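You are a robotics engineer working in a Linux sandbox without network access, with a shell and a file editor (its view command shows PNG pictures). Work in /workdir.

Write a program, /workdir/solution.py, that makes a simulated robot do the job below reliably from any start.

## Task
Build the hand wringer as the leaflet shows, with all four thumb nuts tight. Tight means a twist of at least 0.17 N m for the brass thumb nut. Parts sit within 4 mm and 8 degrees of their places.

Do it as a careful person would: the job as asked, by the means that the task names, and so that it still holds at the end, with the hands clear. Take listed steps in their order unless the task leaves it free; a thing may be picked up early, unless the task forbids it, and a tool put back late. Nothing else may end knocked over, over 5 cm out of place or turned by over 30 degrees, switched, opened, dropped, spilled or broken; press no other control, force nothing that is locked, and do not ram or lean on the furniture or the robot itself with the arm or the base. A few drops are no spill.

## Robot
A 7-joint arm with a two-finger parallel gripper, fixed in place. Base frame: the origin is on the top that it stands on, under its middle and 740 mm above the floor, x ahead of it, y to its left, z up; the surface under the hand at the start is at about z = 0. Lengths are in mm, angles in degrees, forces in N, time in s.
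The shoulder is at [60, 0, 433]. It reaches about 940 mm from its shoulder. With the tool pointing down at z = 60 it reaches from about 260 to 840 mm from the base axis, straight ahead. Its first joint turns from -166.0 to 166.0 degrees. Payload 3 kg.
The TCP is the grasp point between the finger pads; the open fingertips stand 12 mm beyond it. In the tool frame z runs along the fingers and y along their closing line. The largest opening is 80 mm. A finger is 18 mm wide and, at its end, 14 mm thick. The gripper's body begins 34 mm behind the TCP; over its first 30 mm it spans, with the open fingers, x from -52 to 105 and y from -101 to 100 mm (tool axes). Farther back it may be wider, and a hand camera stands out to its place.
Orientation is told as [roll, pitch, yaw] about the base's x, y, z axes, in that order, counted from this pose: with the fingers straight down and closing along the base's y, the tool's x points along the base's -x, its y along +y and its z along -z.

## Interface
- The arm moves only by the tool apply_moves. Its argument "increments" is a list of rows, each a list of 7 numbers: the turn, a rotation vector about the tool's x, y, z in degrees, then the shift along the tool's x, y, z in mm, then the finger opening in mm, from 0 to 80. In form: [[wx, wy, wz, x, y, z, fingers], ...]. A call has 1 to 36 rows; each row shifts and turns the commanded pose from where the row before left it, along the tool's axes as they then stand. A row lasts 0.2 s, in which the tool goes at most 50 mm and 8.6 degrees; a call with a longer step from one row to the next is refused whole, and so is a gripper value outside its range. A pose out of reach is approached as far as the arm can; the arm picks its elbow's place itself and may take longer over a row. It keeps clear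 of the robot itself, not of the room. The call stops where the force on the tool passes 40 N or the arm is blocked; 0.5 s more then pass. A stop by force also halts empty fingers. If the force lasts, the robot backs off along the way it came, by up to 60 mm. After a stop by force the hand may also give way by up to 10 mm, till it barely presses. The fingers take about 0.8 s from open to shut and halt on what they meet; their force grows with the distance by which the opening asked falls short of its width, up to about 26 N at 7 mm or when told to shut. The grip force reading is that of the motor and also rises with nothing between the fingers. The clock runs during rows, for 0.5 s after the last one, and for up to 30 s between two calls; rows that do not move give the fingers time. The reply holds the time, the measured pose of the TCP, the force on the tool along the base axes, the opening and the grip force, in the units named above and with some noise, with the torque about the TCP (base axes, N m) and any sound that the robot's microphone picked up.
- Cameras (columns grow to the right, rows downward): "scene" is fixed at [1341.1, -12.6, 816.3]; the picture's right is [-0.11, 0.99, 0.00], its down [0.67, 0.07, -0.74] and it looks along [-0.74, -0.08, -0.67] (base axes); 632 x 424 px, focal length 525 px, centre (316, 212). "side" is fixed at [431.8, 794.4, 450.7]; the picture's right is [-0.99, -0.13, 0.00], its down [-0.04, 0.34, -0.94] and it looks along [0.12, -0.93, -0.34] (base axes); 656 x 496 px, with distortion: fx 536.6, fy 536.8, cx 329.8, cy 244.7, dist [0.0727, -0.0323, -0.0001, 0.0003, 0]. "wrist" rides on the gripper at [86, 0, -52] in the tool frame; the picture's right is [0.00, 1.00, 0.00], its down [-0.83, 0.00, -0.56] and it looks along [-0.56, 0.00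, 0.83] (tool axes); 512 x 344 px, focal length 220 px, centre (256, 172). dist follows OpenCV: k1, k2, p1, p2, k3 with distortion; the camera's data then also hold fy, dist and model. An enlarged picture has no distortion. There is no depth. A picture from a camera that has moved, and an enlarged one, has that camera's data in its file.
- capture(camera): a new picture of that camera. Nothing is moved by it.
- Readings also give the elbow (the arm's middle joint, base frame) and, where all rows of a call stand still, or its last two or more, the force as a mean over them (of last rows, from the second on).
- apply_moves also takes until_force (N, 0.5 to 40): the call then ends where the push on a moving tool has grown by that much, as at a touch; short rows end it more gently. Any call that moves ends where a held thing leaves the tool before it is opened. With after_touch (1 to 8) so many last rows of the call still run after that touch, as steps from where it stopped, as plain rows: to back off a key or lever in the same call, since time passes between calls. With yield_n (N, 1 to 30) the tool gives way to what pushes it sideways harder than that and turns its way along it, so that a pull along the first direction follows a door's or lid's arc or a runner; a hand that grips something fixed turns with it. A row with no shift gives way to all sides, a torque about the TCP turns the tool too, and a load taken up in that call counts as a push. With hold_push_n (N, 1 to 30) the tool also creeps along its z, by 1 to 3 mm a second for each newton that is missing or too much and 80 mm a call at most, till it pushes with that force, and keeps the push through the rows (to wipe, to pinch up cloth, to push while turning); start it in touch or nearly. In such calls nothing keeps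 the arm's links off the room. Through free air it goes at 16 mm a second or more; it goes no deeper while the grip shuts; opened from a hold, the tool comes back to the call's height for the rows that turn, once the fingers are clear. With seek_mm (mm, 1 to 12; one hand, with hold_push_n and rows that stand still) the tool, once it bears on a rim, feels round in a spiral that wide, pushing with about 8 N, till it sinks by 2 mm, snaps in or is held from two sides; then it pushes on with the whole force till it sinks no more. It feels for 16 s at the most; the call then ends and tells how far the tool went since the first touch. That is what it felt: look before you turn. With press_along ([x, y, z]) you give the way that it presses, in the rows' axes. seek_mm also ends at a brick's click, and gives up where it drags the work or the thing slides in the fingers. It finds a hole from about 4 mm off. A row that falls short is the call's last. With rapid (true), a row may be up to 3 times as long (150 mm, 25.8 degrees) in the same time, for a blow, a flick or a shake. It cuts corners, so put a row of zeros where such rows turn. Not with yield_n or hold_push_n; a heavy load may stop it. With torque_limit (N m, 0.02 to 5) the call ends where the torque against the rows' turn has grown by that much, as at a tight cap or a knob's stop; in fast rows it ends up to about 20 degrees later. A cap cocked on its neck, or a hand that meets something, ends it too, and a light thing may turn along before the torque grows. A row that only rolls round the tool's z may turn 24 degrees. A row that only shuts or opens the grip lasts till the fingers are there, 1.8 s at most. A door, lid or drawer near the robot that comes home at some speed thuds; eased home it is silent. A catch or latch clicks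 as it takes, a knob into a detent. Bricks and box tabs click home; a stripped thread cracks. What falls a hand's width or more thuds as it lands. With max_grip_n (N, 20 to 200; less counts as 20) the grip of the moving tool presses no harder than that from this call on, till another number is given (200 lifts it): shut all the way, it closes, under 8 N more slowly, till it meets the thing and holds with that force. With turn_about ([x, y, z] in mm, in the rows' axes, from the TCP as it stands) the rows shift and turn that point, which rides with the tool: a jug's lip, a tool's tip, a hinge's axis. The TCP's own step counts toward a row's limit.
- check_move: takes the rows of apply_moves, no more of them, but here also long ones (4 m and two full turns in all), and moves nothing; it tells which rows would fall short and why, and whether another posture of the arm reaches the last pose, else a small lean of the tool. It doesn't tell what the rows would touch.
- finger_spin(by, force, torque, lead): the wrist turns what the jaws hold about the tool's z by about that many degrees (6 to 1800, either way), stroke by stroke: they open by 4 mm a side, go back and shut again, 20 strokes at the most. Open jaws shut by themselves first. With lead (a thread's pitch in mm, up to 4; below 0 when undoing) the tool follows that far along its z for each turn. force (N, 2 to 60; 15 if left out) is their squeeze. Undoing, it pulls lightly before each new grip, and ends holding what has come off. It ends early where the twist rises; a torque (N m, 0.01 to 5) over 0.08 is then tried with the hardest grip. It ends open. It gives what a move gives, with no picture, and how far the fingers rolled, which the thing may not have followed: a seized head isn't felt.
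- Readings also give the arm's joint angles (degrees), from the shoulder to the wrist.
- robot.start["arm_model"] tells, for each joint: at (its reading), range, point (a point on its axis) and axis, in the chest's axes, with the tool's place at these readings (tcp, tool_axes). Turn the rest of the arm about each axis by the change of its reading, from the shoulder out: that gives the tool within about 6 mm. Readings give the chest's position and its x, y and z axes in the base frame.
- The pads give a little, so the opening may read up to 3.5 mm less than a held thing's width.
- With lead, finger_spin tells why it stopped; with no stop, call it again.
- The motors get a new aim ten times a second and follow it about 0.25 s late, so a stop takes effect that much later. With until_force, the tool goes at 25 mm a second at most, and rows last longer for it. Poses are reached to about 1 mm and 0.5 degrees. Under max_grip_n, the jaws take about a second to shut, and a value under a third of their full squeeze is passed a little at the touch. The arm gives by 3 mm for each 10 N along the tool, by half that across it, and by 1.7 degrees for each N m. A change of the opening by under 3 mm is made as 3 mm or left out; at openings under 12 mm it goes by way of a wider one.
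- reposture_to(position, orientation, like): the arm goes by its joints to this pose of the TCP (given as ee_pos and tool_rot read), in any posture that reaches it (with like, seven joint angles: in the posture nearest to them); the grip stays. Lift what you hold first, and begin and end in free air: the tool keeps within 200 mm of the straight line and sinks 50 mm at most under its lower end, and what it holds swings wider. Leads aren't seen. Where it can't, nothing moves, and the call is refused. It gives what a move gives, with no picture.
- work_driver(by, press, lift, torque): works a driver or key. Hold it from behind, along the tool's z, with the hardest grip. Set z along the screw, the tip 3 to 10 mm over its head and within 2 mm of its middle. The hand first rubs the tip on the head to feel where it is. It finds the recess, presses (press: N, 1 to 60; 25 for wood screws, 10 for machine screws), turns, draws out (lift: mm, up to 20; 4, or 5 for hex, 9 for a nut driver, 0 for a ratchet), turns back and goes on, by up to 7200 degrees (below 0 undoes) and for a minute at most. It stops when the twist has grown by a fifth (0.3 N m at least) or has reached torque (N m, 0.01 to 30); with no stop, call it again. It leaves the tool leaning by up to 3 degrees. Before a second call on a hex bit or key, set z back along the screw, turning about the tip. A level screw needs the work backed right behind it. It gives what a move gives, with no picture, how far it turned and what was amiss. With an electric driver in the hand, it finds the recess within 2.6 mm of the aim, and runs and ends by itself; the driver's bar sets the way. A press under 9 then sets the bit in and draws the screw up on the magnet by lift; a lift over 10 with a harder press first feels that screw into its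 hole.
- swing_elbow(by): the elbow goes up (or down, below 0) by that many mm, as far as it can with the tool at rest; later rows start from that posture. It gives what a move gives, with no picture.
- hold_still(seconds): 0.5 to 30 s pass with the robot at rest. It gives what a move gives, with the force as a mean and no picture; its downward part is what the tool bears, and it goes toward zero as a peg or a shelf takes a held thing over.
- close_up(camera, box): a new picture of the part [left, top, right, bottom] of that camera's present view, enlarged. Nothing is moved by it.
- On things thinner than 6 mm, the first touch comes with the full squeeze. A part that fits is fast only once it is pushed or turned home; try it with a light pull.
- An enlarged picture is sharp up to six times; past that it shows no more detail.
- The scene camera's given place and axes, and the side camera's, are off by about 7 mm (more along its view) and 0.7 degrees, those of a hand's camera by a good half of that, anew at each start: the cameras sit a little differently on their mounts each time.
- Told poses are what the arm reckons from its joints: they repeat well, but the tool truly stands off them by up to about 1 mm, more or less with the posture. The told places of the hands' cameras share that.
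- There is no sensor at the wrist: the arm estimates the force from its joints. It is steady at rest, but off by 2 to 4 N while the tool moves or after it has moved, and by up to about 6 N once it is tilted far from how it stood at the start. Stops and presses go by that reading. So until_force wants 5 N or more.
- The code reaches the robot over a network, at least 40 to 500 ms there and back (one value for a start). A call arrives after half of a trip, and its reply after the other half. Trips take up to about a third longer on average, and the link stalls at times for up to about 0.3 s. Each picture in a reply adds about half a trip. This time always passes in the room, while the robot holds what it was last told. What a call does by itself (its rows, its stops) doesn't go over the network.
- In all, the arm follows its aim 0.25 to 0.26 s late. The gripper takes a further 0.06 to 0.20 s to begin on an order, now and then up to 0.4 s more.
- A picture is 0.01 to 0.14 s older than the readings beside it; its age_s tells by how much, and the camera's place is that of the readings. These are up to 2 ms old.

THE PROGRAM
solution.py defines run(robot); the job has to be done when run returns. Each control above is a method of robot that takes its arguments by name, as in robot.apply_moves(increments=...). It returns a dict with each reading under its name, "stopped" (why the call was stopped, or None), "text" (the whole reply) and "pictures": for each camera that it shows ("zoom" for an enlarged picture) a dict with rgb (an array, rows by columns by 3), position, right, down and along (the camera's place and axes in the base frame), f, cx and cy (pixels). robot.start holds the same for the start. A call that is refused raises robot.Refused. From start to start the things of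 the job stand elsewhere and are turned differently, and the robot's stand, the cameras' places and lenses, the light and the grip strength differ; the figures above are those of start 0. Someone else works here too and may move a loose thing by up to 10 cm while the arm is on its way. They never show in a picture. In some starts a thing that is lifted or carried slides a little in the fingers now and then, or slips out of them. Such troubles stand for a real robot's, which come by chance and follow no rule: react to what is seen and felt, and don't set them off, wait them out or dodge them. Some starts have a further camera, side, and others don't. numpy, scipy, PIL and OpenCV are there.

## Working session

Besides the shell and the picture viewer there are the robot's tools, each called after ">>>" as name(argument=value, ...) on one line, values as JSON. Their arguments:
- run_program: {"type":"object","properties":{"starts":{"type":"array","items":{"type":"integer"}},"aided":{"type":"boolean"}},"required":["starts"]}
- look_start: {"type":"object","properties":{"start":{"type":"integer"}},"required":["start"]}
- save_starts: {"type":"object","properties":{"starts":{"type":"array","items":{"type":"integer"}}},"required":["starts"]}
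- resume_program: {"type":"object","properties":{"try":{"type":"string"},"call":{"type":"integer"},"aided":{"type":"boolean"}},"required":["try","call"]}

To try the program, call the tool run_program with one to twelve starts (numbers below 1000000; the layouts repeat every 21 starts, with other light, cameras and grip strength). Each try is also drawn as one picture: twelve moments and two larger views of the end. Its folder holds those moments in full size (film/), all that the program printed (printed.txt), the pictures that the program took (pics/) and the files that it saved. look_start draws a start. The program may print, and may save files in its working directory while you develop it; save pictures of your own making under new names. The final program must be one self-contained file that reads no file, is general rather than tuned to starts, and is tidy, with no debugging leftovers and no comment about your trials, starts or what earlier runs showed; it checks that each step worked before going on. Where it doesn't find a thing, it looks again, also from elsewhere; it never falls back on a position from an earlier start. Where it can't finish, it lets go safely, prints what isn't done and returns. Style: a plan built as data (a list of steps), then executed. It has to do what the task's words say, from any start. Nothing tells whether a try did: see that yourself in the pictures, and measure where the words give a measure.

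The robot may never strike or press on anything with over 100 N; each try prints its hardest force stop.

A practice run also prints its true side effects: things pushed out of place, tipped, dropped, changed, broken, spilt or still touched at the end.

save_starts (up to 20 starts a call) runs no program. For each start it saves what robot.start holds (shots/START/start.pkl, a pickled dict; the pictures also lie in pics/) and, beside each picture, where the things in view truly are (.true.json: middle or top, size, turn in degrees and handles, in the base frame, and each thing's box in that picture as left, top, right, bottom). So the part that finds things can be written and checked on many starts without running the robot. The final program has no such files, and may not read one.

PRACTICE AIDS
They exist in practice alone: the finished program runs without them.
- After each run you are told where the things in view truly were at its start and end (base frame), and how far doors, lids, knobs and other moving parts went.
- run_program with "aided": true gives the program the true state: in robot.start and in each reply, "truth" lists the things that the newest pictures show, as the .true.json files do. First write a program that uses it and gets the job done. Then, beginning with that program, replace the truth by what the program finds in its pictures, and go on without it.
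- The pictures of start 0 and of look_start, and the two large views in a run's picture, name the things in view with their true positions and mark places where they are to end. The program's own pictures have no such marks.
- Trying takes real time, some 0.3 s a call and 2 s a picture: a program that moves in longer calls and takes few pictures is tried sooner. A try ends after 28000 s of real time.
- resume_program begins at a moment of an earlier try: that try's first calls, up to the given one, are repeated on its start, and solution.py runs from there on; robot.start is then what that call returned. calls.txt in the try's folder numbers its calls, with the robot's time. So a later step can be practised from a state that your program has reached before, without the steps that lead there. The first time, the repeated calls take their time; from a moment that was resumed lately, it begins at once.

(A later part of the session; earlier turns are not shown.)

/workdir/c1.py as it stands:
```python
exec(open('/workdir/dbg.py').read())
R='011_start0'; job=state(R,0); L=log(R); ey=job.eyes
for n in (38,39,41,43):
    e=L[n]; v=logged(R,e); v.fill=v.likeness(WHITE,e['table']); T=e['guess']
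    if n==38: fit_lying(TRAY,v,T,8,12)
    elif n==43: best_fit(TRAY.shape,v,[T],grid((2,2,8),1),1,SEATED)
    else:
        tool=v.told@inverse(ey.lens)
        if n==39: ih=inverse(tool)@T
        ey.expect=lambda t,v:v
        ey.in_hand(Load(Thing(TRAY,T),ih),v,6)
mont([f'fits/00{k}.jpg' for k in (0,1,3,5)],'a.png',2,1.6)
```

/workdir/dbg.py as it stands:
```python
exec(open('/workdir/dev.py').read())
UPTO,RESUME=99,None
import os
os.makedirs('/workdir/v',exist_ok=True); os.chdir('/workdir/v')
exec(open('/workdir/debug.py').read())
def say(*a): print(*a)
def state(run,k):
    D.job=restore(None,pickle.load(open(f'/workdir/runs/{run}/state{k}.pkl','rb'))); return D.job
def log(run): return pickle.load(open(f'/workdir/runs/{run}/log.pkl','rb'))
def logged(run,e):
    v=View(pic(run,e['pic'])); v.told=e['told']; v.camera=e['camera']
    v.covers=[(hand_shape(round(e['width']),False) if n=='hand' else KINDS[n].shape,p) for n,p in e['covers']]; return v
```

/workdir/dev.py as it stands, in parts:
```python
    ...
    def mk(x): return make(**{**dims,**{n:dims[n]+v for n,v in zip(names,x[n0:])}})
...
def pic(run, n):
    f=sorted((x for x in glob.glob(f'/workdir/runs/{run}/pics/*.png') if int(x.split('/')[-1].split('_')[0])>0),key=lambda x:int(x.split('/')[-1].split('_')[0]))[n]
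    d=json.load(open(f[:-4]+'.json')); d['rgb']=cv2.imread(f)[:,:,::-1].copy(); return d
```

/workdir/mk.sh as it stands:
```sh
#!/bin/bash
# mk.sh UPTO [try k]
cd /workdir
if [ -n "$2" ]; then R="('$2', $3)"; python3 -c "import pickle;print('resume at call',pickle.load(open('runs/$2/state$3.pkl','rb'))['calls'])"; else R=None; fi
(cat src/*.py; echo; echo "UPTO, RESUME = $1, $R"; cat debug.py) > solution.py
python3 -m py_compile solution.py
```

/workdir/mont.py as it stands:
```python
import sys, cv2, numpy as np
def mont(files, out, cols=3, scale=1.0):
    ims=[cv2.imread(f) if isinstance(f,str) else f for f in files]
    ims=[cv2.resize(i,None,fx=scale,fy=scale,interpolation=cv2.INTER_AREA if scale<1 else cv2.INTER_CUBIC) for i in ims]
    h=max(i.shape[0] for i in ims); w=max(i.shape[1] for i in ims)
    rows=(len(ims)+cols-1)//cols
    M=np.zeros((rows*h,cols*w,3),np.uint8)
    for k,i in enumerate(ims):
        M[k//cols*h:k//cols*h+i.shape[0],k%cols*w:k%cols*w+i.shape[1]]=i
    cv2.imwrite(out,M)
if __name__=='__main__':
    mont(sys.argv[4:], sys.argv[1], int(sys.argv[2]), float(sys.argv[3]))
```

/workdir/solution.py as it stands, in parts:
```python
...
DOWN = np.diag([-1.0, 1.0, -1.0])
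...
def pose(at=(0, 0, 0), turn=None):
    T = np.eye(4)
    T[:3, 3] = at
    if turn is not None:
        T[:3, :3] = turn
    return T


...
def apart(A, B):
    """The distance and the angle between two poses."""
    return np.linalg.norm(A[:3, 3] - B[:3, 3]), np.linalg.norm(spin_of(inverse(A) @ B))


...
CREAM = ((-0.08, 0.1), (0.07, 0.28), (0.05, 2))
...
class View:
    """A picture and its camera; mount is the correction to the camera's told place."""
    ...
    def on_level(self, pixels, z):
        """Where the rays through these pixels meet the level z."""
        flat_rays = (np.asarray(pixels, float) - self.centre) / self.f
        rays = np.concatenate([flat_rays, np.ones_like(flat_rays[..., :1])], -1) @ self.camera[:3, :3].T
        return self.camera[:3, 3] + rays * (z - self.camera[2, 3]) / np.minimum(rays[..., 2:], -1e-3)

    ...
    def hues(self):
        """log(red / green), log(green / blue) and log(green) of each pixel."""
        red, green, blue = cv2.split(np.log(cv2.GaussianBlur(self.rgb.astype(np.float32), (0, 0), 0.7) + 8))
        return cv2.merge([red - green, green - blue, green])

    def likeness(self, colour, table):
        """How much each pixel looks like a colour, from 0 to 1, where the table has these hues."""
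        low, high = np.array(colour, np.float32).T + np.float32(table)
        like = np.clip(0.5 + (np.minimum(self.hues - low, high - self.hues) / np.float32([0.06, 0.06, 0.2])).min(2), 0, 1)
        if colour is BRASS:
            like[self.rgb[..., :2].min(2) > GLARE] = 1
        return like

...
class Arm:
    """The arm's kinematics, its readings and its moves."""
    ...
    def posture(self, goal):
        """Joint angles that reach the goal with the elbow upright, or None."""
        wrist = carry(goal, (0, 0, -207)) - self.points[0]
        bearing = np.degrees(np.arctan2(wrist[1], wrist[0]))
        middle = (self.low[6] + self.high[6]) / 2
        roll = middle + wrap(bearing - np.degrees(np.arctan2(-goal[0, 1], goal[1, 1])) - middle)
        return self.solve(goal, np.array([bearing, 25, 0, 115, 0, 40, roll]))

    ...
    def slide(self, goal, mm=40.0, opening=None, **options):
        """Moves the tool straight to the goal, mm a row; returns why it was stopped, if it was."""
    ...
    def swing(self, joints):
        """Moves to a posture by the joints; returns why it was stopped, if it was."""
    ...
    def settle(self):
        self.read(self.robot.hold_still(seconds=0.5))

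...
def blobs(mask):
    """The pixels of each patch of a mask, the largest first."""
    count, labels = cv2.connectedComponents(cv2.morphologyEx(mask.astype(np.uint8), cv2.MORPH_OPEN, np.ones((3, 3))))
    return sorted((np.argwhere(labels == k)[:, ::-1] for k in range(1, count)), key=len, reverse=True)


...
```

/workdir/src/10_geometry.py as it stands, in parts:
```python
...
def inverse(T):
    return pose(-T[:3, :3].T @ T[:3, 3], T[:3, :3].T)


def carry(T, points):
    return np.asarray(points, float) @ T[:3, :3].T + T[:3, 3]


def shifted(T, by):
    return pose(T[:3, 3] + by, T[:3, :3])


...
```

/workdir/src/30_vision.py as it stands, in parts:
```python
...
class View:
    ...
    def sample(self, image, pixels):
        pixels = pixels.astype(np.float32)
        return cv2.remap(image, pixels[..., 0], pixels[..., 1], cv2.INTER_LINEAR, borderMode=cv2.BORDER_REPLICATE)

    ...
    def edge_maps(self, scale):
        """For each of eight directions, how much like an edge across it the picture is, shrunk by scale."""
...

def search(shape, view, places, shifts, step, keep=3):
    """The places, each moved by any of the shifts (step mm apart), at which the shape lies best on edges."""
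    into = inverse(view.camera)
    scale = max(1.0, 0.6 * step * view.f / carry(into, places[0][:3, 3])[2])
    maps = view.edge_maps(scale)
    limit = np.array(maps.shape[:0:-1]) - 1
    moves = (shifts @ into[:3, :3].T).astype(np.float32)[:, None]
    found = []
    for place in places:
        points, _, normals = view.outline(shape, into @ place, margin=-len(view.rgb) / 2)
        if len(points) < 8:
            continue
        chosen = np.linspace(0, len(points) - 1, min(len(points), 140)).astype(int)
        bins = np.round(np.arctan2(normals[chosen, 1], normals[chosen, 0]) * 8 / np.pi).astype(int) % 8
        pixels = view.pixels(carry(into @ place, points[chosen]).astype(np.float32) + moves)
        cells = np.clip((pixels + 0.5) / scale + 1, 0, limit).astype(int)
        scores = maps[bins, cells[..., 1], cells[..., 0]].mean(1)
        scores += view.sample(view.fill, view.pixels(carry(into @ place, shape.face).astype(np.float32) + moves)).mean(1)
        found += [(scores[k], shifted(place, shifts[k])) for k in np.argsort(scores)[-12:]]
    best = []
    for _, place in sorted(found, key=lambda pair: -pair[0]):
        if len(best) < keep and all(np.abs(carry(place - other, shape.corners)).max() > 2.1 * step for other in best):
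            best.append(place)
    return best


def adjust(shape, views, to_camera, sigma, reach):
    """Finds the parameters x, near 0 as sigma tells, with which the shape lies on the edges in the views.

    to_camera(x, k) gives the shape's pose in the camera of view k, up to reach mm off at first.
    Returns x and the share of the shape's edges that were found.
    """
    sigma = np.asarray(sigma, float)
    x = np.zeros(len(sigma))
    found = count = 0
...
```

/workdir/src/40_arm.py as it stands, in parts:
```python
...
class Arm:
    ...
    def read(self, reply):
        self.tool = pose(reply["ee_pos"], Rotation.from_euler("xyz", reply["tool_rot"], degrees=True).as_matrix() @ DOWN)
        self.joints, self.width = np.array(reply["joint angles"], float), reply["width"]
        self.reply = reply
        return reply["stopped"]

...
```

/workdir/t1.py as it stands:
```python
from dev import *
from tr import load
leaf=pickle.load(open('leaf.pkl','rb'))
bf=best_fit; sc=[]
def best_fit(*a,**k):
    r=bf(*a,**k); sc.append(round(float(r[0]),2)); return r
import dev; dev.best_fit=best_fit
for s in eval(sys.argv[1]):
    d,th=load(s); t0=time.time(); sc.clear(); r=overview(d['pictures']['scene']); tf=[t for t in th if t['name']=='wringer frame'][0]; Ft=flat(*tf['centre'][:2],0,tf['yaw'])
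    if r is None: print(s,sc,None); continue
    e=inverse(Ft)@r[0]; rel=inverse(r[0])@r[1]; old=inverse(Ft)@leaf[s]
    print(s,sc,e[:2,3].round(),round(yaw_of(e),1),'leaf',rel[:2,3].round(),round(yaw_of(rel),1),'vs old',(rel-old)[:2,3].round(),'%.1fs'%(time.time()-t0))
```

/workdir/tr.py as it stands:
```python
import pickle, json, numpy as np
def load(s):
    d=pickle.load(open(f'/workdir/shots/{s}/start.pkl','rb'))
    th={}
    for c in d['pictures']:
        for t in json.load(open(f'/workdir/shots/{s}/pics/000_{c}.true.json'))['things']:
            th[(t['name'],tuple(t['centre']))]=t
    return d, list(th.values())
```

View /workdir/v/a.png

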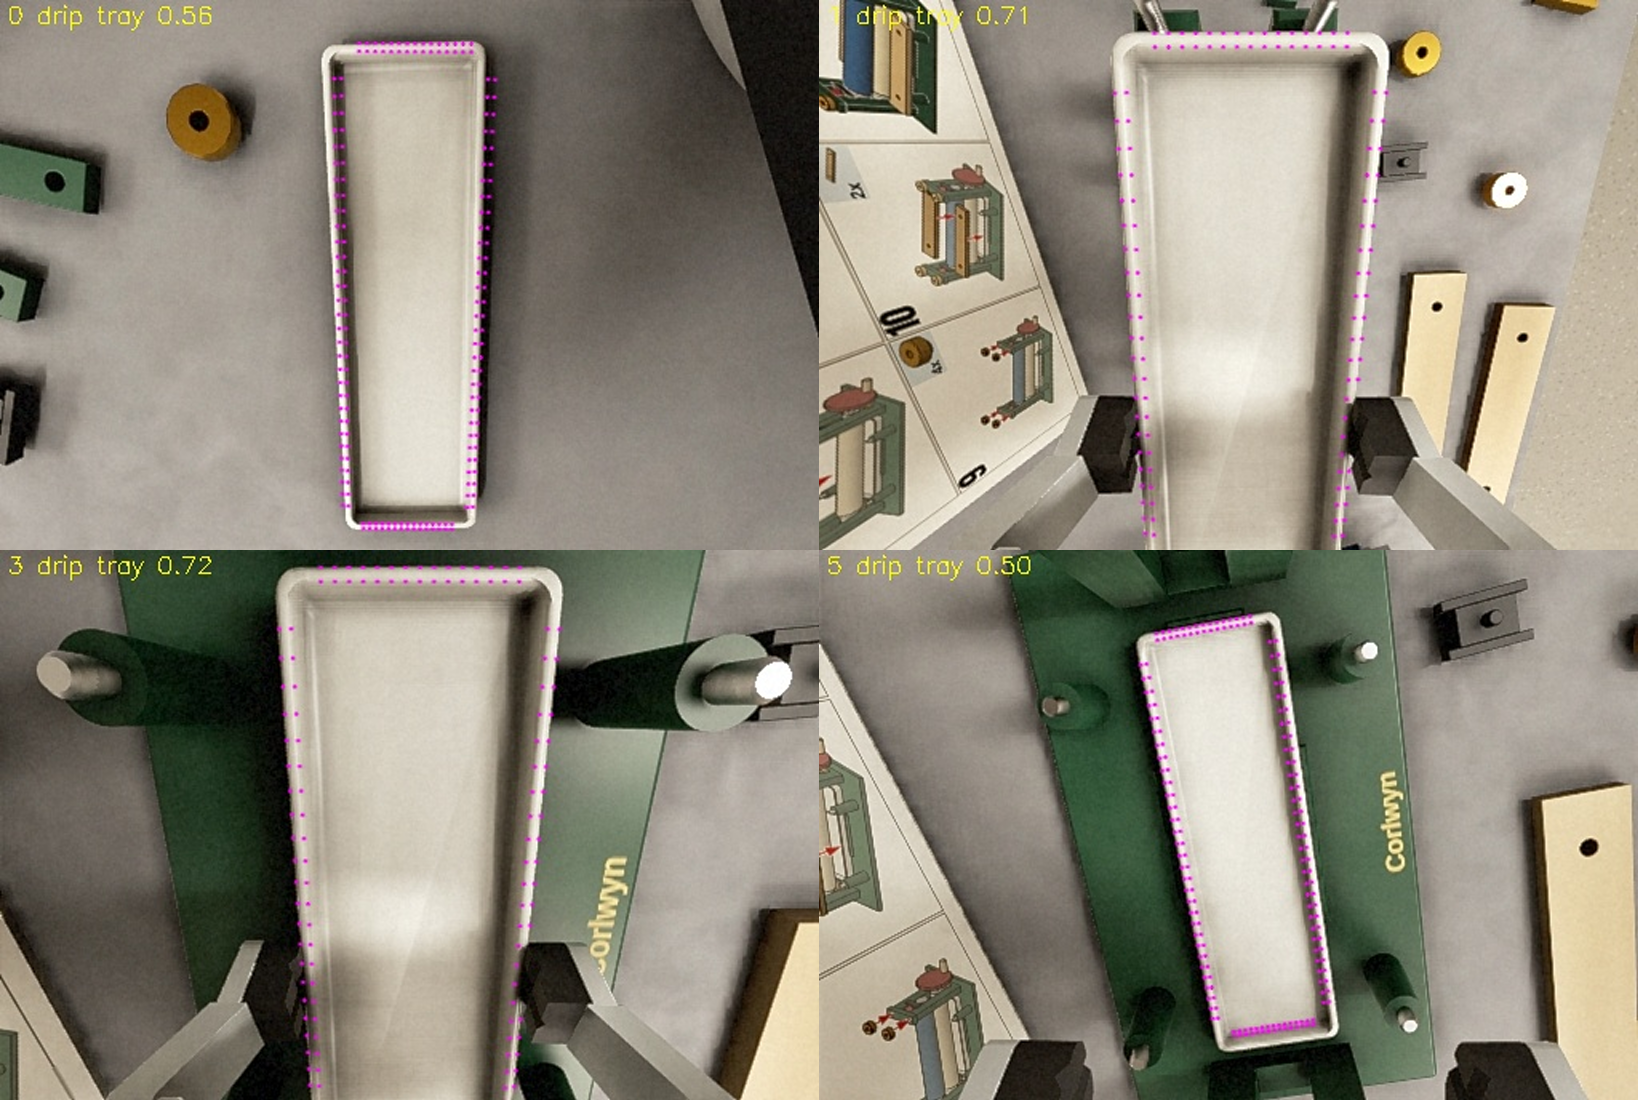

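```bash
cd /workdir; export OMP_NUM_THREADS=1 OPENBLAS_NUM_THREADS=1; python3 - <<'E'
s=open('src/30_vision.py').read()
a=s.index('def search'); b=s.index('def adjust')
s=s[:a]+'''def search(shape, view, places, shifts, step, keep=5):
    """The places, each moved by any of the shifts (step mm apart), at which the shape best fits edges and colour."""
    into = inverse(view.camera)
    per_mm = view.f / carry(into, places[0][:3, 3])[2]
    scale = max(1.0, 0.6 * step * per_mm)
    maps = view.edge_maps(scale)
    limit = np.array(maps.shape[:0:-1]) - 1
    moves = (shifts @ into[:3, :3].T).astype(np.float32)[:, None]
    found = []
    for place in places:
        outline = view.outline(shape, into @ place, margin=-len(view.rgb) / 2)
        count = len(outline[0])
        if count < 8:
            continue
        points, pixels, normals = (part[np.linspace(0, count - 1, min(count, 140)).astype(int)] for part in outline)
        outward = view.outward(shape, into @ place, points, pixels, normals)
        bins = np.round(np.arctan2(normals[:, 1], normals[:, 0]) * 8 / np.pi).astype(int) % 8
        pixels = view.pixels(carry(into @ place, points).astype(np.float32) + moves)
        cells = np.clip((pixels + 0.5) / scale + 1, 0, limit).astype(int)
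        scores = maps[bins, cells[..., 1], cells[..., 0]].mean(1)
        scores += view.sample(view.fill, view.pixels(carry(into @ place, shape.face).astype(np.float32) + moves)).mean(1) / 2
        off = outward[:, None] * normals * (1 + 0.6 * step * per_mm)
        scores += (view.sample(view.fill, pixels - off) - view.sample(view.fill, pixels + off)).sum(1) / (np.abs(outward).sum() + 5) / 2
        found += [(scores[k], shifted(place, shifts[k])) for k in np.argsort(scores)[-12:]]
    best = []
    for _, place in sorted(found, key=lambda pair: -pair[0]):
        if len(best) < keep and all(np.abs(carry(place - other, shape.corners)).max() > 1.6 * step for other in best):
            best.append(place)
    return best


'''+s[b:]
open('src/30_vision.py','w').write(s)
E
rm -rf v/fits; python3 c1.py; python3 - <<'E'
import re
s=open('/workdir/t1.py').read()
s=s.replace("if r is None:","if r[1] is None:")
open('/workdir/t1.py','w').write(s)
E
python3 t1.py 'range(20)'
```

```text
fit 0 drip tray pic None score 0.87 at [249.86  60.95   0.14] yaw 64.8 d [ 0.68 -1.56  0.14] [0.   0.01 1.18] 0.1s
fit 1 drip tray pic None score 0.71 at [ 531.07 -206.    165.25] yaw -44.8 d [ 0.53  0.61 -0.33] [ 0.12 -0.38 -0.16] 0.1s
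fit 2 drip tray pic None score 0.70 at [ 531.01 -206.05  165.35] yaw -44.9 d [ 0.52  0.53 -0.23] [ 0.24 -0.55 -0.23] 0.1s
fit 3 drip tray pic None score 0.72 at [ 531.81 -205.77   26.01] yaw -44.1 d [0.6  0.35 0.  ] [ 0.03 -0.43 -0.27] 0.0s
fit 4 drip tray pic None score 0.74 at [ 531.82 -205.8    26.31] yaw -44.1 d [0.63 0.34 0.3 ] [ 0.09 -0.7  -0.28] 0.2s
fit 5 drip tray pic None score 0.87 at [ 530.29 -206.3    10.56] yaw -44.3 d [0.03 0.55 0.7 ] [-0.23  0.31  0.05] 0.2s
0 [0.71, 0.87] [ 3. -7.] -0.5 leaf [ 95. 160.] 10.6 vs old [-0. -0.] 2.6s
1 [0.77, 0.85] [ 8. 15.] 0.0 leaf [  1. 189.] 5.0 vs old [-9.  4.] 2.7s
2 [0.76, 0.91] [ -4. -11.] 0.2 leaf [ 22. 206.] -12.7 vs old [1. 1.] 2.6s
3 [0.8, 0.86] [0. 8.] -0.8 leaf [-96. 177.] 3.5 vs old [ 1. -1.] 2.6s
4 [0.78, 0.73] [-2.  1.] 0.6 leaf [164. 149.] -8.6 vs old [-0.  0.] 2.6s
5 [0.7, 0.91] [-6. -3.] 0.0 leaf [ 87. 204.] 5.3 vs old [ 0. -0.] 2.7s
6 [0.75, 0.7] [-6.  4.] -0.3 leaf [ 83. 215.] -1.3 vs old [-1.  1.] 2.7s
7 [0.74, 0.87] [-16.  -9.] 0.6 leaf [203. 122.] -7.8 vs old [7. 4.] 2.7s
8 [0.79, 0.72] [ 7. -1.] -0.2 leaf [172. 158.] 11.2 vs old [-1.  0.] 2.8s
9 [0.73, 0.91] [-2. -7.] -0.9 leaf [-57. 195.] -2.4 vs old [0. 0.] 2.8s
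10 [0.74, 0.75] [11.  5.] -0.5 leaf [106. 147.] -20.1 vs old [4. 1.] 2.5s
11 [0.72, 0.63] [ 5. -4.] -0.2 leaf [103. 181.] 14.5 vs old [5. 4.] 2.8s
12 [0.77, 0.59] None
13 [0.72, 0.9] [18.  7.] -0.8 leaf [-36. 165.] 4.6 vs old [0. 0.] 2.7s
14 [0.72, 0.88] [8. 4.] -1.4 leaf [133. 165.] 14.5 vs old [-2. -3.] 2.6s
15 [0.78, 0.89] [ 11. -14.] -1.4 leaf [ 52. 164.] -14.2 vs old [-0.  1.] 2.8s
16 [0.79, 0.84] [-4. -4.] -0.3 leaf [170. 122.] -7.1 vs old [ 1. -2.] 2.6s
17 [0.77, 0.9] [-7.  5.] 0.9 leaf [166. 170.] 17.1 vs old [2. 4.] 2.6s
18 [0.78, 0.78] [-9. 16.] 0.5 leaf [ 70. 151.] -9.4 vs old [-0.  0.] 2.7s
19 [0.74, 0.84] [16. -3.] -0.9 leaf [ 33. 168.] -1.6 vs old [-0.  0.] 2.7s
```

```bash
cd /workdir
./mk.sh 99
```

```text
(no output)
```

>>> run_program(starts=[0], aided=true)

```text
start 0: the program ran to its end; ended at 247 s after 167 calls; force stops 0; side effects: none; picture: runs/012_start0/film.png
truly, at the start (base frame, mm): wringer frame middle [528.0, -207.0, 75.0], turned 136.0 degrees; drip tray middle [248.0, 60.0, 7.0], turned -115.0 degrees; crank roller middle [790.0, -441.0, 40.0], turned -113.0 degrees; top roller middle [735.0, -387.0, 40.0], turned -113.0 degrees; lower block middle [543.0, 64.0, 7.0], turned 124.0 degrees; upper block middle [551.0, -76.0, 11.0], turned 141.0 degrees; rubber buffer middle [460.0, 1.0, 8.0], turned 165.0 degrees; cheek yoke middle [404.0, -39.0, 5.0], turned -140.0 degrees; feed board middle [765.0, -137.0, 5.0], turned 134.0 degrees; lower block middle [498.0, 98.0, 7.0], turned 161.0 degrees; upper block middle [423.0, 21.0, 11.0], turned 136.0 degrees; rubber buffer middle [457.0, 137.0, 8.0], turned 136.0 degrees; cheek yoke middle [362.0, -58.0, 5.0], turned -129.0 degrees; feed board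 middle [702.0, -166.0, 5.0], turned 137.0 degrees; brass thumb nut middle [345.0, -117.0, 7.0], turned 149.0 degrees; brass thumb nut middle [283.0, -34.0, 7.0], turned 125.0 degrees
truly, at the end (base frame, mm): wringer frame middle [528.0, -207.0, 75.0], turned 136.0 degrees; drip tray middle [527.0, -207.0, 17.0], turned 135.0 degrees; crank roller middle [790.0, -441.0, 40.0], turned -113.0 degrees; top roller middle [735.0, -387.0, 40.0], turned -113.0 degrees; lower block middle [543.0, 64.0, 7.0], turned 124.0 degrees; upper block middle [551.0, -76.0, 11.0], turned 141.0 degrees; rubber buffer middle [460.0, 1.0, 8.0], turned 165.0 degrees; cheek yoke middle [404.0, -39.0, 5.0], turned -140.0 degrees; feed board middle [765.0, -137.0, 5.0], turned 134.0 degrees; lower block middle [608.0, -286.0, 27.0], turned 136.0 degrees; upper block middle [423.0, 21.0, 11.0], turned 136.0 degrees; rubber buffer middle [457.0, 137.0, 8.0], turned 136.0 degrees; cheek yoke middle [362.0, -58.0, 5.0], turned -129.0 degrees; feed board middle [702.0, -166.0, 5.0], turned 137.0 degrees; brass thumb nut middle [345.0, -117.0, 7.0], turned 149.0 degrees; brass thumb nut middle [283.0, -34.0, 7.0], turned 125.0 degrees
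seated 0.8746366244308728 [-0.74  0.1   0.26] 0.4046630425739135
y", line 1788, in run
    job.do(step)
    ~~~~~~^^^^^^
  File "solution.py", line 1777, in do
    return _do(self, step)
  File "solution.py", line 1703, in do
    self.build_in(step)
    ~~~~~~~~~~~~~^^^^^^
  File "solution.py", line 1684, in build_in
    self.inspect(thing)
    ~~~~~~~~~~~~^^^^^^^
  File "solution.py", line 1694, in inspect
    self.face(carry(thing.place, thing.kind.shape.skin[::7]), 60 + max(90, thing.kind.size), [thing])
    ~~~~~~~~~^^^^^^^^^^^^^^^^^^^^^^^^^^^^^^^^^^^^^^^^^^^^^^^^^^^^^^^^^^^^^^^^^^^^^^^^^^^^^^^^^^^^^^^^
  File "solution.py", line 1438, in face
    raise Setback("the camera can't be brought there")
<run_path>.Setback: the camera can't be brought there

calls 167 real 232
```

```bash
cd /workdir/runs/012_start0; grep -v reposture trace.txt | cut -c1-170 | tail -n +13 | grep -v '^ ' | head -120
```

```text
[24] STEP 0 drip tray at (0, 0)
[29] fit 11 feed board pic 9 score 0.94 at [ 703.97 -164.97   -0.17] yaw -43.0 d [ 0.61 -0.18 -0.17] [  0.02   0.01 -43.02] 0.8s
[31] fit 12 feed board pic 10 score 0.75 at [ 766.47 -136.14    0.17] yaw -46.0 d [2.96 0.57 0.17] [  0.01  -0.01 -45.96] 0.8s
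[33] fit 13 rubber buffer pic 11 score 0.84 at [458.29 137.93  -0.33] yaw 0.0 d [ 0.5  -0.34 -0.33] [0.06 0.07 0.  ] 0.0s
[35] fit 14 rubber buffer pic 12 score 0.83 at [461.25   2.06  -0.27] yaw 0.0 d [ 0.55 -0.4  -0.27] [0.05 0.05 0.  ] 0.1s
[37] fit 15 lower block pic 13 score 0.76 at [544.95  64.88   0.08] yaw -55.7 d [-1.78  0.56  0.08] [  0.04   0.04 -55.74] 0.3s
[37] fit 16 thumb nut pic 13 score 0.27 at [547.34  64.94  -0.12] yaw 0.0 d [ 0.62  0.62 -0.12] [-0.01 -0.    0.  ] 0.1s
[39] fit 17 lower block pic 14 score 0.82 at [499.38  99.13  -0.14] yaw -19.4 d [-1.09  1.06 -0.14] [  0.06   0.08 -19.4 ] 0.3s
[39] fit 18 thumb nut pic 14 score 0.30 at [499.58  95.85  -0.13] yaw 0.0 d [-0.89 -2.22 -0.13] [0. 0. 0.] 0.0s
[41] fit 19 thumb nut pic 15 score 0.70 at [510.3  -25.5    0.27] yaw -0.0 d [ 0.77 -0.3   0.27] [-0.    0.02 -0.01] 0.1s
[43] fit 20 thumb nut pic 16 score 0.83 at [617.19 -34.1    0.42] yaw -0.0 d [ 0.46 -0.3   0.42] [ 0.03 -0.04 -0.01] 0.1s
[45] fit 21 thumb nut pic 17 score 0.26 at [ 751.09 -313.06   -0.02] yaw 0.0 d [ 2.6   5.67 -0.02] [ 0.03 -0.04  0.  ] 0.1s
[47] fit 22 thumb nut pic 18 score 0.03 at [ 874.47 -409.05    0.03] yaw -0.0 d [0.77 1.67 0.03] [-0. -0. -0.] 0.1s
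[49] fit 23 thumb nut pic 19 score 0.23 at [ 819.73 -355.96    0.02] yaw -0.0 d [-4.3  -0.88  0.02] [-0.01  0.   -0.  ] 0.1s
[51] fit 24 thumb nut pic 20 score 0.13 at [ 884.54 -365.06    0.01] yaw 0.0 d [-6.08  6.99  0.01] [ 0.01 -0.01  0.  ] 0.1s
[53] fit 25 upper block pic 21 score 0.85 at [424.3   22.51   0.04] yaw -44.1 d [0.47 1.2  0.04] [ -0.01   0.08 -44.09] 0.5s
[55] fit 26 upper block pic 22 score 0.90 at [552.56 -74.18   0.28] yaw -39.2 d [2.34 0.98 0.28] [  0.05   0.   -39.24] 0.3s
[60] fit 27 crank roller pic 24 score 0.19 at [ 542.32 -396.39   39.9 ] yaw 56.9 d [-34.26  -8.2   -0.1 ] [-0.    0.01 56.94] 2.3s
[62] fit 28 yoke pic 25 score 0.82 at [364.62 -57.68  -0.18] yaw 51.1 d [ 0.45  0.16 -0.18] [-0.01  0.01 51.07] 1.0s
[64] fit 29 yoke pic 26 score 0.82 at [406.45 -39.05  -0.21] yaw 40.3 d [ 0.41  0.23 -0.21] [-0.02  0.   40.32] 0.9s
[66] fit 30 thumb nut pic 27 score 0.72 at [285.57 -34.1    0.27] yaw -0.0 d [ 0.22 -0.58  0.27] [ 0.06 -0.01 -0.01] 0.1s
[68] fit 31 thumb nut pic 28 score 0.82 at [ 347.02 -116.97    0.28] yaw -0.0 d [ 0.11 -1.7   0.28] [ 0.04 -0.03 -0.01] 0.1s
[73] fit 32 crank roller pic 30 score 0.28 at [ 453.57 -267.87   40.25] yaw 70.7 d [13.19 32.84  0.25] [ 0.02 -0.03 70.74] 2.1s
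[78] fit 33 drip tray pic 32 score 0.76 at [249.38  60.64   0.06] yaw 64.5 d [-1.8  -9.57  0.06] [-0.01 -0.01 64.53] 0.9s
[89]    apply_moves 8  t121 [ 534.8 -470.9  199.8] [ -0.1 -15.1 135.6] F [1.1 0.3 0. ] w 80.0   
[93] fit 34 crank roller pic 37 score 0.18 at [ 560.59 -400.     40.07] yaw 143.8 d [-54.5    2.82   0.07] [ -0.     0.   143.82] 2.1s
[113] fit 35 top roller pic 44 score 0.75 at [ 735.8  -386.21   40.21] yaw 66.5 d [-0.78 -0.77  0.21] [ 0.03 -0.05 66.51] 0.9s
[120]    apply_moves 1  t166 [ 257.5 -199.1  256.2] [  0.2  20.  -14. ] F [ 1.2 -0.6  0. ] w 68.0   
[123] fit 36 drip tray pic 47 score 0.88 at [250.05  61.02  -0.08] yaw 64.8 d [ 0.63 -0.44 -0.08] [0.   0.01 0.22] 0.1s
[124]    apply_moves 5  t172 [260.9  83.1  85.6] [ 0.3 20.3 64.9] F [0.4 0.  1.9] w 68.0   
[125]    apply_moves 15 10.0 t176 [250.3  60.9  20. ] [-0.1 20.  64.8] F [ 0.1 -0.4  1.3] w 68.0   
[126]    apply_moves 1  t177 [250.3  61.   20.1] [-0.1 20.  64.8] F [0.7 0.3 0.9] w 55.3   
[127]    apply_moves 7 25 t179 [250.3  60.7  49.4] [-0.1 20.  64.8] F [ 0.2 -0.3  0.2] w 55.3   
[128]    apply_moves 13  t183 [325.5  85.5 215.6] [ 0.  20.1 64.7] F [ 0.4 -0.6  0.1] w 55.3   
[130]    apply_moves 3  t186 [ 529.5 -206.8  185. ] [ -0.3  19.9 -44.5] F [ 1.3 -1.3 -0.3] w 55.3   
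[132] fit 37 drip tray pic 48 score 0.70 at [ 529.53 -206.07  165.06] yaw -44.5 d [ 0.2   0.51 -0.27] [ 0.1 -0.4 -0.1] 0.0s
[132] fit 38 drip tray pic 48 score 0.72 at [ 529.48 -206.01  164.95] yaw -44.5 d [ 0.12  0.51 -0.37] [ 0.21 -0.49 -0.12] 0.1s
[132] fit 39 frame pic 48 score 0.66 at [ 529.85 -207.24   -0.02] yaw 135.7 d [-0.55  0.15 -0.02] [-0.01  0.    0.05] 0.3s
[133]    apply_moves 1  t189 [ 529.7 -207.9  184.9] [  0.   20.3 -43.8] F [ 1.3 -1.  -0.7] w 55.3   
[134]    apply_moves 30 10.0 t196 [ 529.  -207.5   38.1] [  0.   20.4 -44.3] F [ 1.  -0.2  0.6] w 55.3   
[136] fit 40 drip tray pic 49 score 0.74 at [ 529.06 -206.6    18.14] yaw -44.5 d [ 0.13 -0.11  0.08] [-0.1   0.04  0.01] 0.0s
[136] fit 41 drip tray pic 49 score 0.75 at [ 529.06 -206.65   18.33] yaw -44.5 d [ 0.18 -0.14  0.27] [-0.19 -0.06 -0.  ] 0.2s
[136] fit 42 frame pic 49 score 0.79 at [ 529.81 -207.     -0.29] yaw 135.6 d [ 0.2  -0.14 -0.29] [-0.03 -0.   -0.09] 0.2s
[137]    apply_moves 1  t198 [ 529.1 -207.5   38.1] [  0.   20.3 -44.4] F [ 1.2 -0.3  0.7] w 55.3   
[138]    apply_moves 9 12 t202 [ 529.3 -207.7   30.7] [  0.   20.6 -44.3] F [ 1.  -0.8  2.7] w 55.3   
[139]    apply_moves 1 12 t203 [ 529.4 -207.7   30.7] [  0.   20.7 -44.3] F [ 0.7 -0.2  6.3] w 55.3   
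[140]    apply_moves 1  t204 [ 529.4 -207.7   30.7] [  0.   20.7 -44.4] F [ 0.8 -0.4  0.9] w 61.3   
[141]    apply_moves 5 15 t206 [ 528.8 -206.6   48.6] [  0.   20.7 -44.4] F [ 1.5 -1.1 -0.6] w 61.3   
[142]    apply_moves 11  t210 [ 528.7 -206.2  201.7] [  0.   20.6 -43.9] F [1.  0.3 0.2] w 61.3   
[145] fit 43 drip tray pic 50 score 0.87 at [ 529.34 -206.41    9.97] yaw -44.5 d [-0.74  0.1   0.26] [-0.32  0.23 -0.1 ] 0.1s
[145] STEP 1 lower block at (-112, 0)
[146]    apply_moves 1  t214 [ 534.9 -205.1  181.3] [  0.   20.1 -53.8] F [0.3 0.3 0.7] w 34.3   
[149] fit 44 lower block pic 51 score 0.84 at [499.47 100.12  -0.08] yaw -19.3 d [-0.24  0.97 -0.08] [ 0.1  -0.04  0.08] 0.2s
[150]    apply_moves 3  t219 [499.  100.4  53.1] [ 0.1 -0.1 71. ] F [1.4 0.  0.1] w 34.3   
[151]    apply_moves 8 10.0 t221 [499.5 100.3  14.5] [ 0.   0.3 70.6] F [0.6 0.5 1.2] w 34.3   
[152]    apply_moves 1  t222 [499.6 100.2  14.5] [ 0.   0.3 70.6] F [0.8 0.5 1.3] w 22.2   
[153]    apply_moves 7 25 t224 [499.8 100.   44.4] [ 0.   0.3 70.6] F [ 0.4  0.6 -1.1] w 22.2   
[155]    apply_moves 3  t229 [ 609.7 -285.9  179.9] [-0.2 -0.2 45.6] F [ 0.6 -0.5 -0.6] w 22.2   
[157] fit 45 lower block pic 52 score 0.85 at [ 610.02 -286.31  164.82] yaw -44.7 d [-0.25 -0.1  -0.03] [ 0.37  0.17 -0.24] 0.0s
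[157] fit 46 lower block pic 52 score 0.85 at [ 610.04 -286.28  164.82] yaw -44.7 d [-0.26 -0.07 -0.04] [ 0.45  0.21 -0.24] 0.2s
[157] fit 47 frame pic 52 score 0.73 at [ 530.17 -205.66   -0.32] yaw 135.6 d [ 0.67 -1.21 -0.32] [-0.05 -0.04 -0.03] 0.3s
[158]    apply_moves 1  t232 [ 610.7 -284.7  178.3] [ 0.1  0.2 46.1] F [ 0.9 -0.1 -0.1] w 22.2   
[159]    apply_moves 7 10.0 t234 [ 610.5 -283.3  144.1] [-0.2  0.3 45.7] F [ 1.3 -1.   0. ] w 22.2   
[161] fit 48 lower block pic 53 score 0.85 at [ 610.5  -283.94  129.85] yaw -44.7 d [ 0.02 -0.1   0.04] [-0.04  0.17 -0.12] 0.1s
[161] fit 49 lower block pic 53 score 0.85 at [ 610.46 -283.98  129.88] yaw -44.7 d [ 0.02 -0.16  0.07] [-0.08  0.2  -0.11] 0.3s
[161] fit 50 frame pic 53 score 0.75 at [ 530.12 -205.73   -0.06] yaw 135.6 d [-0.01  0.09 -0.06] [-0.1  -0.05  0.02] 0.3s
[162]    apply_moves 1  t237 [ 610.7 -284.5  143.1] [-0.2  0.3 45.7] F [ 1.   0.2 -0.1] w 22.2   
[163]    apply_moves 10 12 t239 [ 610.5 -284.2  133.6] [-0.1  0.3 46.1] F [-0.4  1.6  0.2] w 22.2   
[164]    apply_moves 8 12 t242 [ 610.5 -283.8  103. ] [-0.4  0.  46. ] F [-1.1  1.7  1.2] w 22.2   
[165]    apply_moves 1  t243 [ 610.8 -284.3  102.9] [-0.5  0.2 46. ] F [0.9 0.  1. ] w 28.2   
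[166]    apply_moves 5 15 t245 [ 610.9 -284.6  122.9] [-0.5  0.2 46. ] F [ 1.2 -0.1 -0.4] w 28.2   
[167]    apply_moves 6  t246 [ 610.4 -283.5  199.9] [-0.5  0.2 46. ] F [ 2.2 -0.3  0.3] w 28.2   
[167] SETBACK the camera can't be brought there
[167] Traceback (most recent call last):
<run_path>.Setback: the camera can't be brought there
```

```bash
cd /workdir/runs/012_start0; python3 ../../mont.py /workdir/v/a.png 5 0.6 $(ls pics/*_wrist.png | tail -n +9 | head -15)
```

```text
(no output)
```

View /workdir/v/a.png

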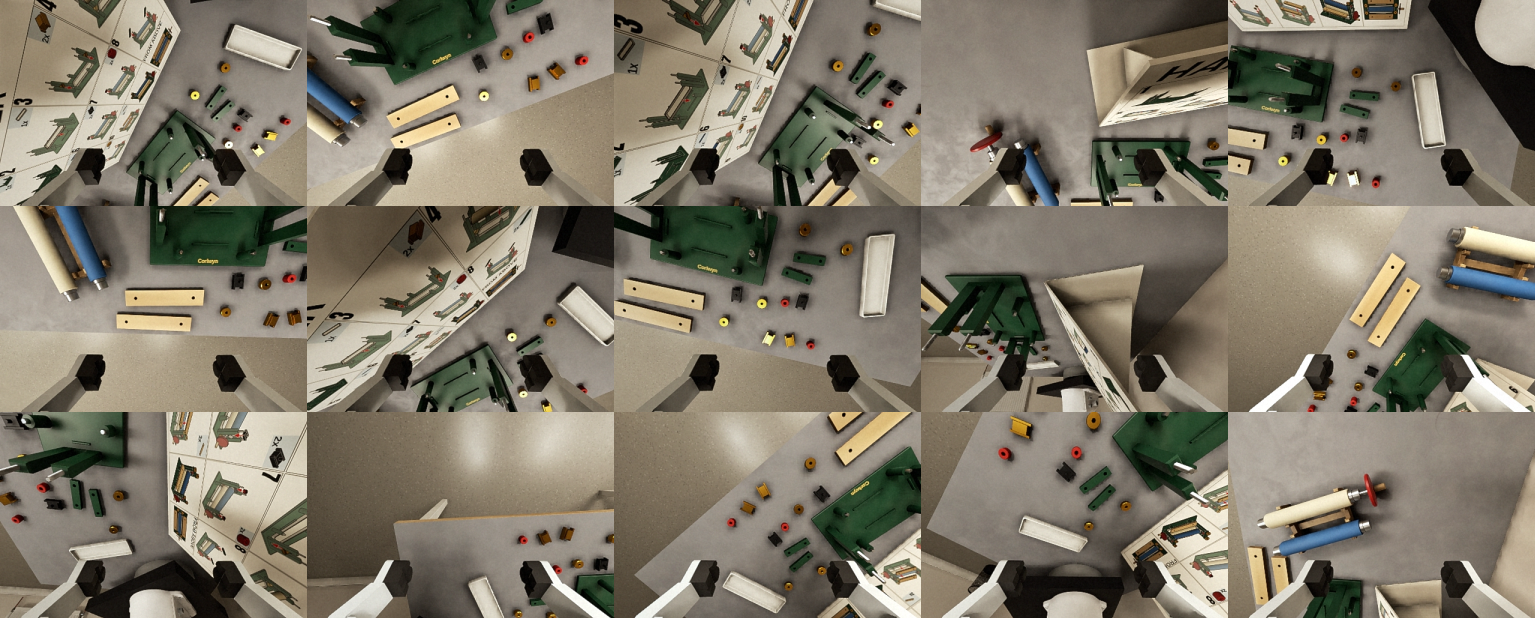

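```bash
cd /workdir; export OMP_NUM_THREADS=1 OPENBLAS_NUM_THREADS=1; cat > c2.py <<'E'
exec(open('/workdir/dbg.py').read())
R='012_start0'; job=state(R,1); ims=[]
for n in (43,):
    v=View(pic(R,n),job.eyes.mount); m=v.likeness(CREAM,job.eyes.table)>0.5; im=v.rgb[:,:,::-1].copy(); im[m]=im[m]*0.5+np.array([127,0,127]); ims.append(im)
    for b in blobs(m)[:5]:
        P=v.on_level(b,48); print(len(b),b.mean(0),sorted(cv2.minAreaRect(P[:,:2].astype(np.float32))[1]),len(b)/np.prod(cv2.minAreaRect(b.astype(np.float32))[1]))
    print(v.hues[150:190:3,190]-job.eyes.table)
mont(ims,'a.png',1,1.5)
E
python3 c2.py
cat > e6.py <<'E'


def run(robot):
    np.set_printoptions(precision=2,suppress=True,linewidth=170)
    arm=Arm(robot)
    G=pose((520,0,300),DOWN); arm.swing(arm.posture(G)); print('swing',(arm.tool-G)[:3,3])
    def rows(r,**k):
        a=arm.tool; arm.read(robot.apply_moves(increments=[[0,0,0,*x,80] for x in r],**k)); return (inverse(a)@arm.tool)[:3,3]
    def still(s):
        a=arm.tool; arm.read(robot.hold_still(seconds=s)); return (inverse(a)@arm.tool)[:3,3]
    print('still',still(.5),still(.5),still(2))
    print('zero',[rows([(0,0,0)]) for _ in range(3)])
    for d in (0.3,0.6,1.0,-1.0,2.0,-2.0):
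        print('x',d,[round(float(rows([(d,0,0)])[0]),2) for _ in range(4)],still(1))
    for d in (0.3,0.6,1.0,-1.0,2.0,-2.0):
        print('y',d,[round(float(rows([(0,d,0)])[1]),2) for _ in range(4)],still(1))
    for k in range(6):
        G=shifted(G,np.array([20,-15,10])*(-1)**k); o=[]
        for _ in range(4):
            arm.slide(G,10); o.append(np.r_[(arm.tool-G)[:3,3],apart(arm.tool,G)[1]].round(2).tolist())
        print(o)
    for k in range(4):
        G=shifted(G,np.array([0,0,30])*(-1)**k); o=[]
        arm.slide(G,4,until_force=10); o.append((arm.tool-G)[:3,3].round(2).tolist())
        for _ in range(3):
            arm.settle(); o.append((arm.tool-G)[:3,3].round(2).tolist())
        print(o)
E
cat src/10* src/20* src/30* src/40* e6.py > solution.py
```

```text
67545 [174.45  92.1 ] [377.0086669921875, 694.3898315429688] 0.45384009698216404
13506 [474.66 257.41] [177.91708374023438, 415.304443359375] 0.42471698113207546
6150 [248.21 248.51] [100.06071472167969, 259.1768798828125] 0.5440705044067534
2466 [314.   296.59] [66.49752807617188, 151.6407928466797] 0.6989795918367347
919 [260.14 324.13] [46.29098892211914, 118.83587646484375] 0.5316311503674482
[[-0.    0.09  0.57]
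 [ 0.01  0.12  0.51]
 [ 0.06  0.18  0.3 ]
 [ 0.09  0.22 -0.02]
 [ 0.17  0.27 -0.24]
 [ 0.18  0.29 -0.2 ]
 [ 0.16  0.24 -0.18]
 [ 0.16  0.23 -0.12]
 [ 0.15  0.21 -0.14]
 [ 0.09  0.12 -1.05]
 [ 0.02  0.04 -1.09]
 [-0.    0.02 -1.14]
 [-0.24 -0.25 -0.98]
 [-0.47 -0.4  -0.26]]
```

>>> run_program(starts=[0], aided=true)

```text
start 0: the program ran to its end; ended at 116 s after 107 calls; force stops 0; side effects: none; picture: runs/013_start0/film.png
truly, at the start (base frame, mm): wringer frame middle [528.0, -207.0, 75.0], turned 136.0 degrees; drip tray middle [248.0, 60.0, 7.0], turned -115.0 degrees; crank roller middle [790.0, -441.0, 40.0], turned -113.0 degrees; top roller middle [735.0, -387.0, 40.0], turned -113.0 degrees; lower block middle [543.0, 64.0, 7.0], turned 124.0 degrees; upper block middle [551.0, -76.0, 11.0], turned 141.0 degrees; rubber buffer middle [460.0, 1.0, 8.0], turned 165.0 degrees; cheek yoke middle [404.0, -39.0, 5.0], turned -140.0 degrees; feed board middle [765.0, -137.0, 5.0], turned 134.0 degrees; lower block middle [498.0, 98.0, 7.0], turned 161.0 degrees; upper block middle [423.0, 21.0, 11.0], turned 136.0 degrees; rubber buffer middle [457.0, 137.0, 8.0], turned 136.0 degrees; cheek yoke middle [362.0, -58.0, 5.0], turned -129.0 degrees; feed board middle [702.0, -166.0, 5.0], turned 137.0 degrees; brass thumb nut middle [345.0, -117.0, 7.0], turned 149.0 degrees; brass thumb nut middle [283.0, -34.0, 7.0], turned 125.0 degrees
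truly, at the end (base frame, mm): wringer frame middle [528.0, -207.0, 75.0], turned 136.0 degrees; drip tray middle [248.0, 60.0, 7.0], turned -115.0 degrees; crank roller middle [790.0, -441.0, 40.0], turned -113.0 degrees; top roller middle [735.0, -387.0, 40.0], turned -113.0 degrees; lower block middle [543.0, 64.0, 7.0], turned 124.0 degrees; upper block middle [551.0, -76.0, 11.0], turned 141.0 degrees; rubber buffer middle [460.0, 1.0, 8.0], turned 165.0 degrees; cheek yoke middle [404.0, -39.0, 5.0], turned -140.0 degrees; feed board middle [765.0, -137.0, 5.0], turned 134.0 degrees; lower block middle [498.0, 98.0, 7.0], turned 161.0 degrees; upper block middle [423.0, 21.0, 11.0], turned 136.0 degrees; rubber buffer middle [457.0, 137.0, 8.0], turned 136.0 degrees; cheek yoke middle [362.0, -58.0, 5.0], turned -129.0 degrees; feed board middle [702.0, -166.0, 5.0], turned 137.0 degrees; brass thumb nut middle [345.0, -117.0, 7.0], turned 149.0 degrees; brass thumb nut middle [283.0, -34.0, 7.0], turned 125.0 degrees
swing [ 0.   0.3 -0.1]
still [ 0.  -0.1 -0. ] [0. 0. 0.] [0. 0. 0.]
zero [array([0., 0., 0.]), array([0., 0., 0.]), array([0., 0., 0.])]
x 0.3 [0.0, 0.0, 1.1, -0.1] [0. 0. 0.]
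x 0.6 [1.1, -0.1, 1.2, -0.1] [0. 0. 0.]
x 1.0 [1.0, 1.0, 1.7, 1.2] [ 0.  -0.   0.1]
x -1.0 [-0.9, -1.1, -1.1, -1.3] [ 0.  -0.1  0.2]
x 2.0 [2.2, 1.9, 1.9, 2.3] [0. 0. 0.]
x -2.0 [-2.2, -2.0, -1.9, -2.1] [0.1 0.  0. ]
y 0.3 [0.0, 0.0, 0.9, 0.0] [0. 0. 0.]
y 0.6 [1.3, 0.0, 0.9, 0.0] [0. 0. 0.]
y 1.0 [1.7, 1.0, 1.0, 1.0] [-0.1 -0.1 -0. ]
y -1.0 [-1.1, -0.9, -1.2, -0.8] [0. 0. 0.]
y 2.0 [2.0, 2.0, 2.3, 1.7] [ 0.1 -0.1 -0. ]
y -2.0 [-2.1, -2.0, -2.0, -2.0] [0.  0.2 0. ]
[[-0.5, 0.0, -0.1, 0.1], [-0.6, 0.1, -0.1, 0.1], [0.5, 0.8, -0.3, 0.41], [0.5, -0.5, 0.9, 0.1]]
[[0.1, -0.3, -0.5, 0.14], [0.0, -0.2, 0.6, 0.1], [-0.2, 0.8, -0.6, 0.1], [0.2, -0.4, 0.6, 0.36]]
[[-0.7, 0.3, -1.0, 0.42], [0.5, -0.6, 0.3, 0.36], [0.3, 0.4, 0.2, 0.28], [-0.5, -0.6, 0.2, 0.36]]
[[-0.2, 0.1, 0.0, 0.28], [-0.1, 0.0, -0.1, 0.22], [-0.1, -0.1, 0.0, 0.24], [1.0, 0.2, 0.1, 0.42]]
[[-0.8, 0.1, 0.0, 0.41], [0.3, 0.7, 0.0, 0.22], [-0.3, -0.7, 0.0, 0.45], [0.5, 0.8, -0.2, 0.22]]
[[-0.1, -0.8, -0.2, 0.24], [-0.4, 0.0, 0.0, 0.71], [-0.2, 0.0, 0.1, 0.22], [-0.3, 0.0, 0.0, 0.22]]
[[0.1, 0.2, 0.3], [0.1, 0.2, 0.1], [0.1, 0.2, 0.1], [0.1, 0.2, 0.1]]
[[0.5, 0.0, 0.1], [0.5, 0.0, 0.2], [0.4, 0.0, 0.2], [0.4, 0.0, 0.2]]
[[0.0, -0.1, -0.4], [0.0, -0.1, -0.7], [0.0, -0.1, -0.7], [0.0, -0.1, -0.7]]
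[[0.6, -0.4, 0.2], [0.6, -0.4, 0.3], [0.6, -0.4, 0.3], [0.6, -0.4, 0.3]]
```

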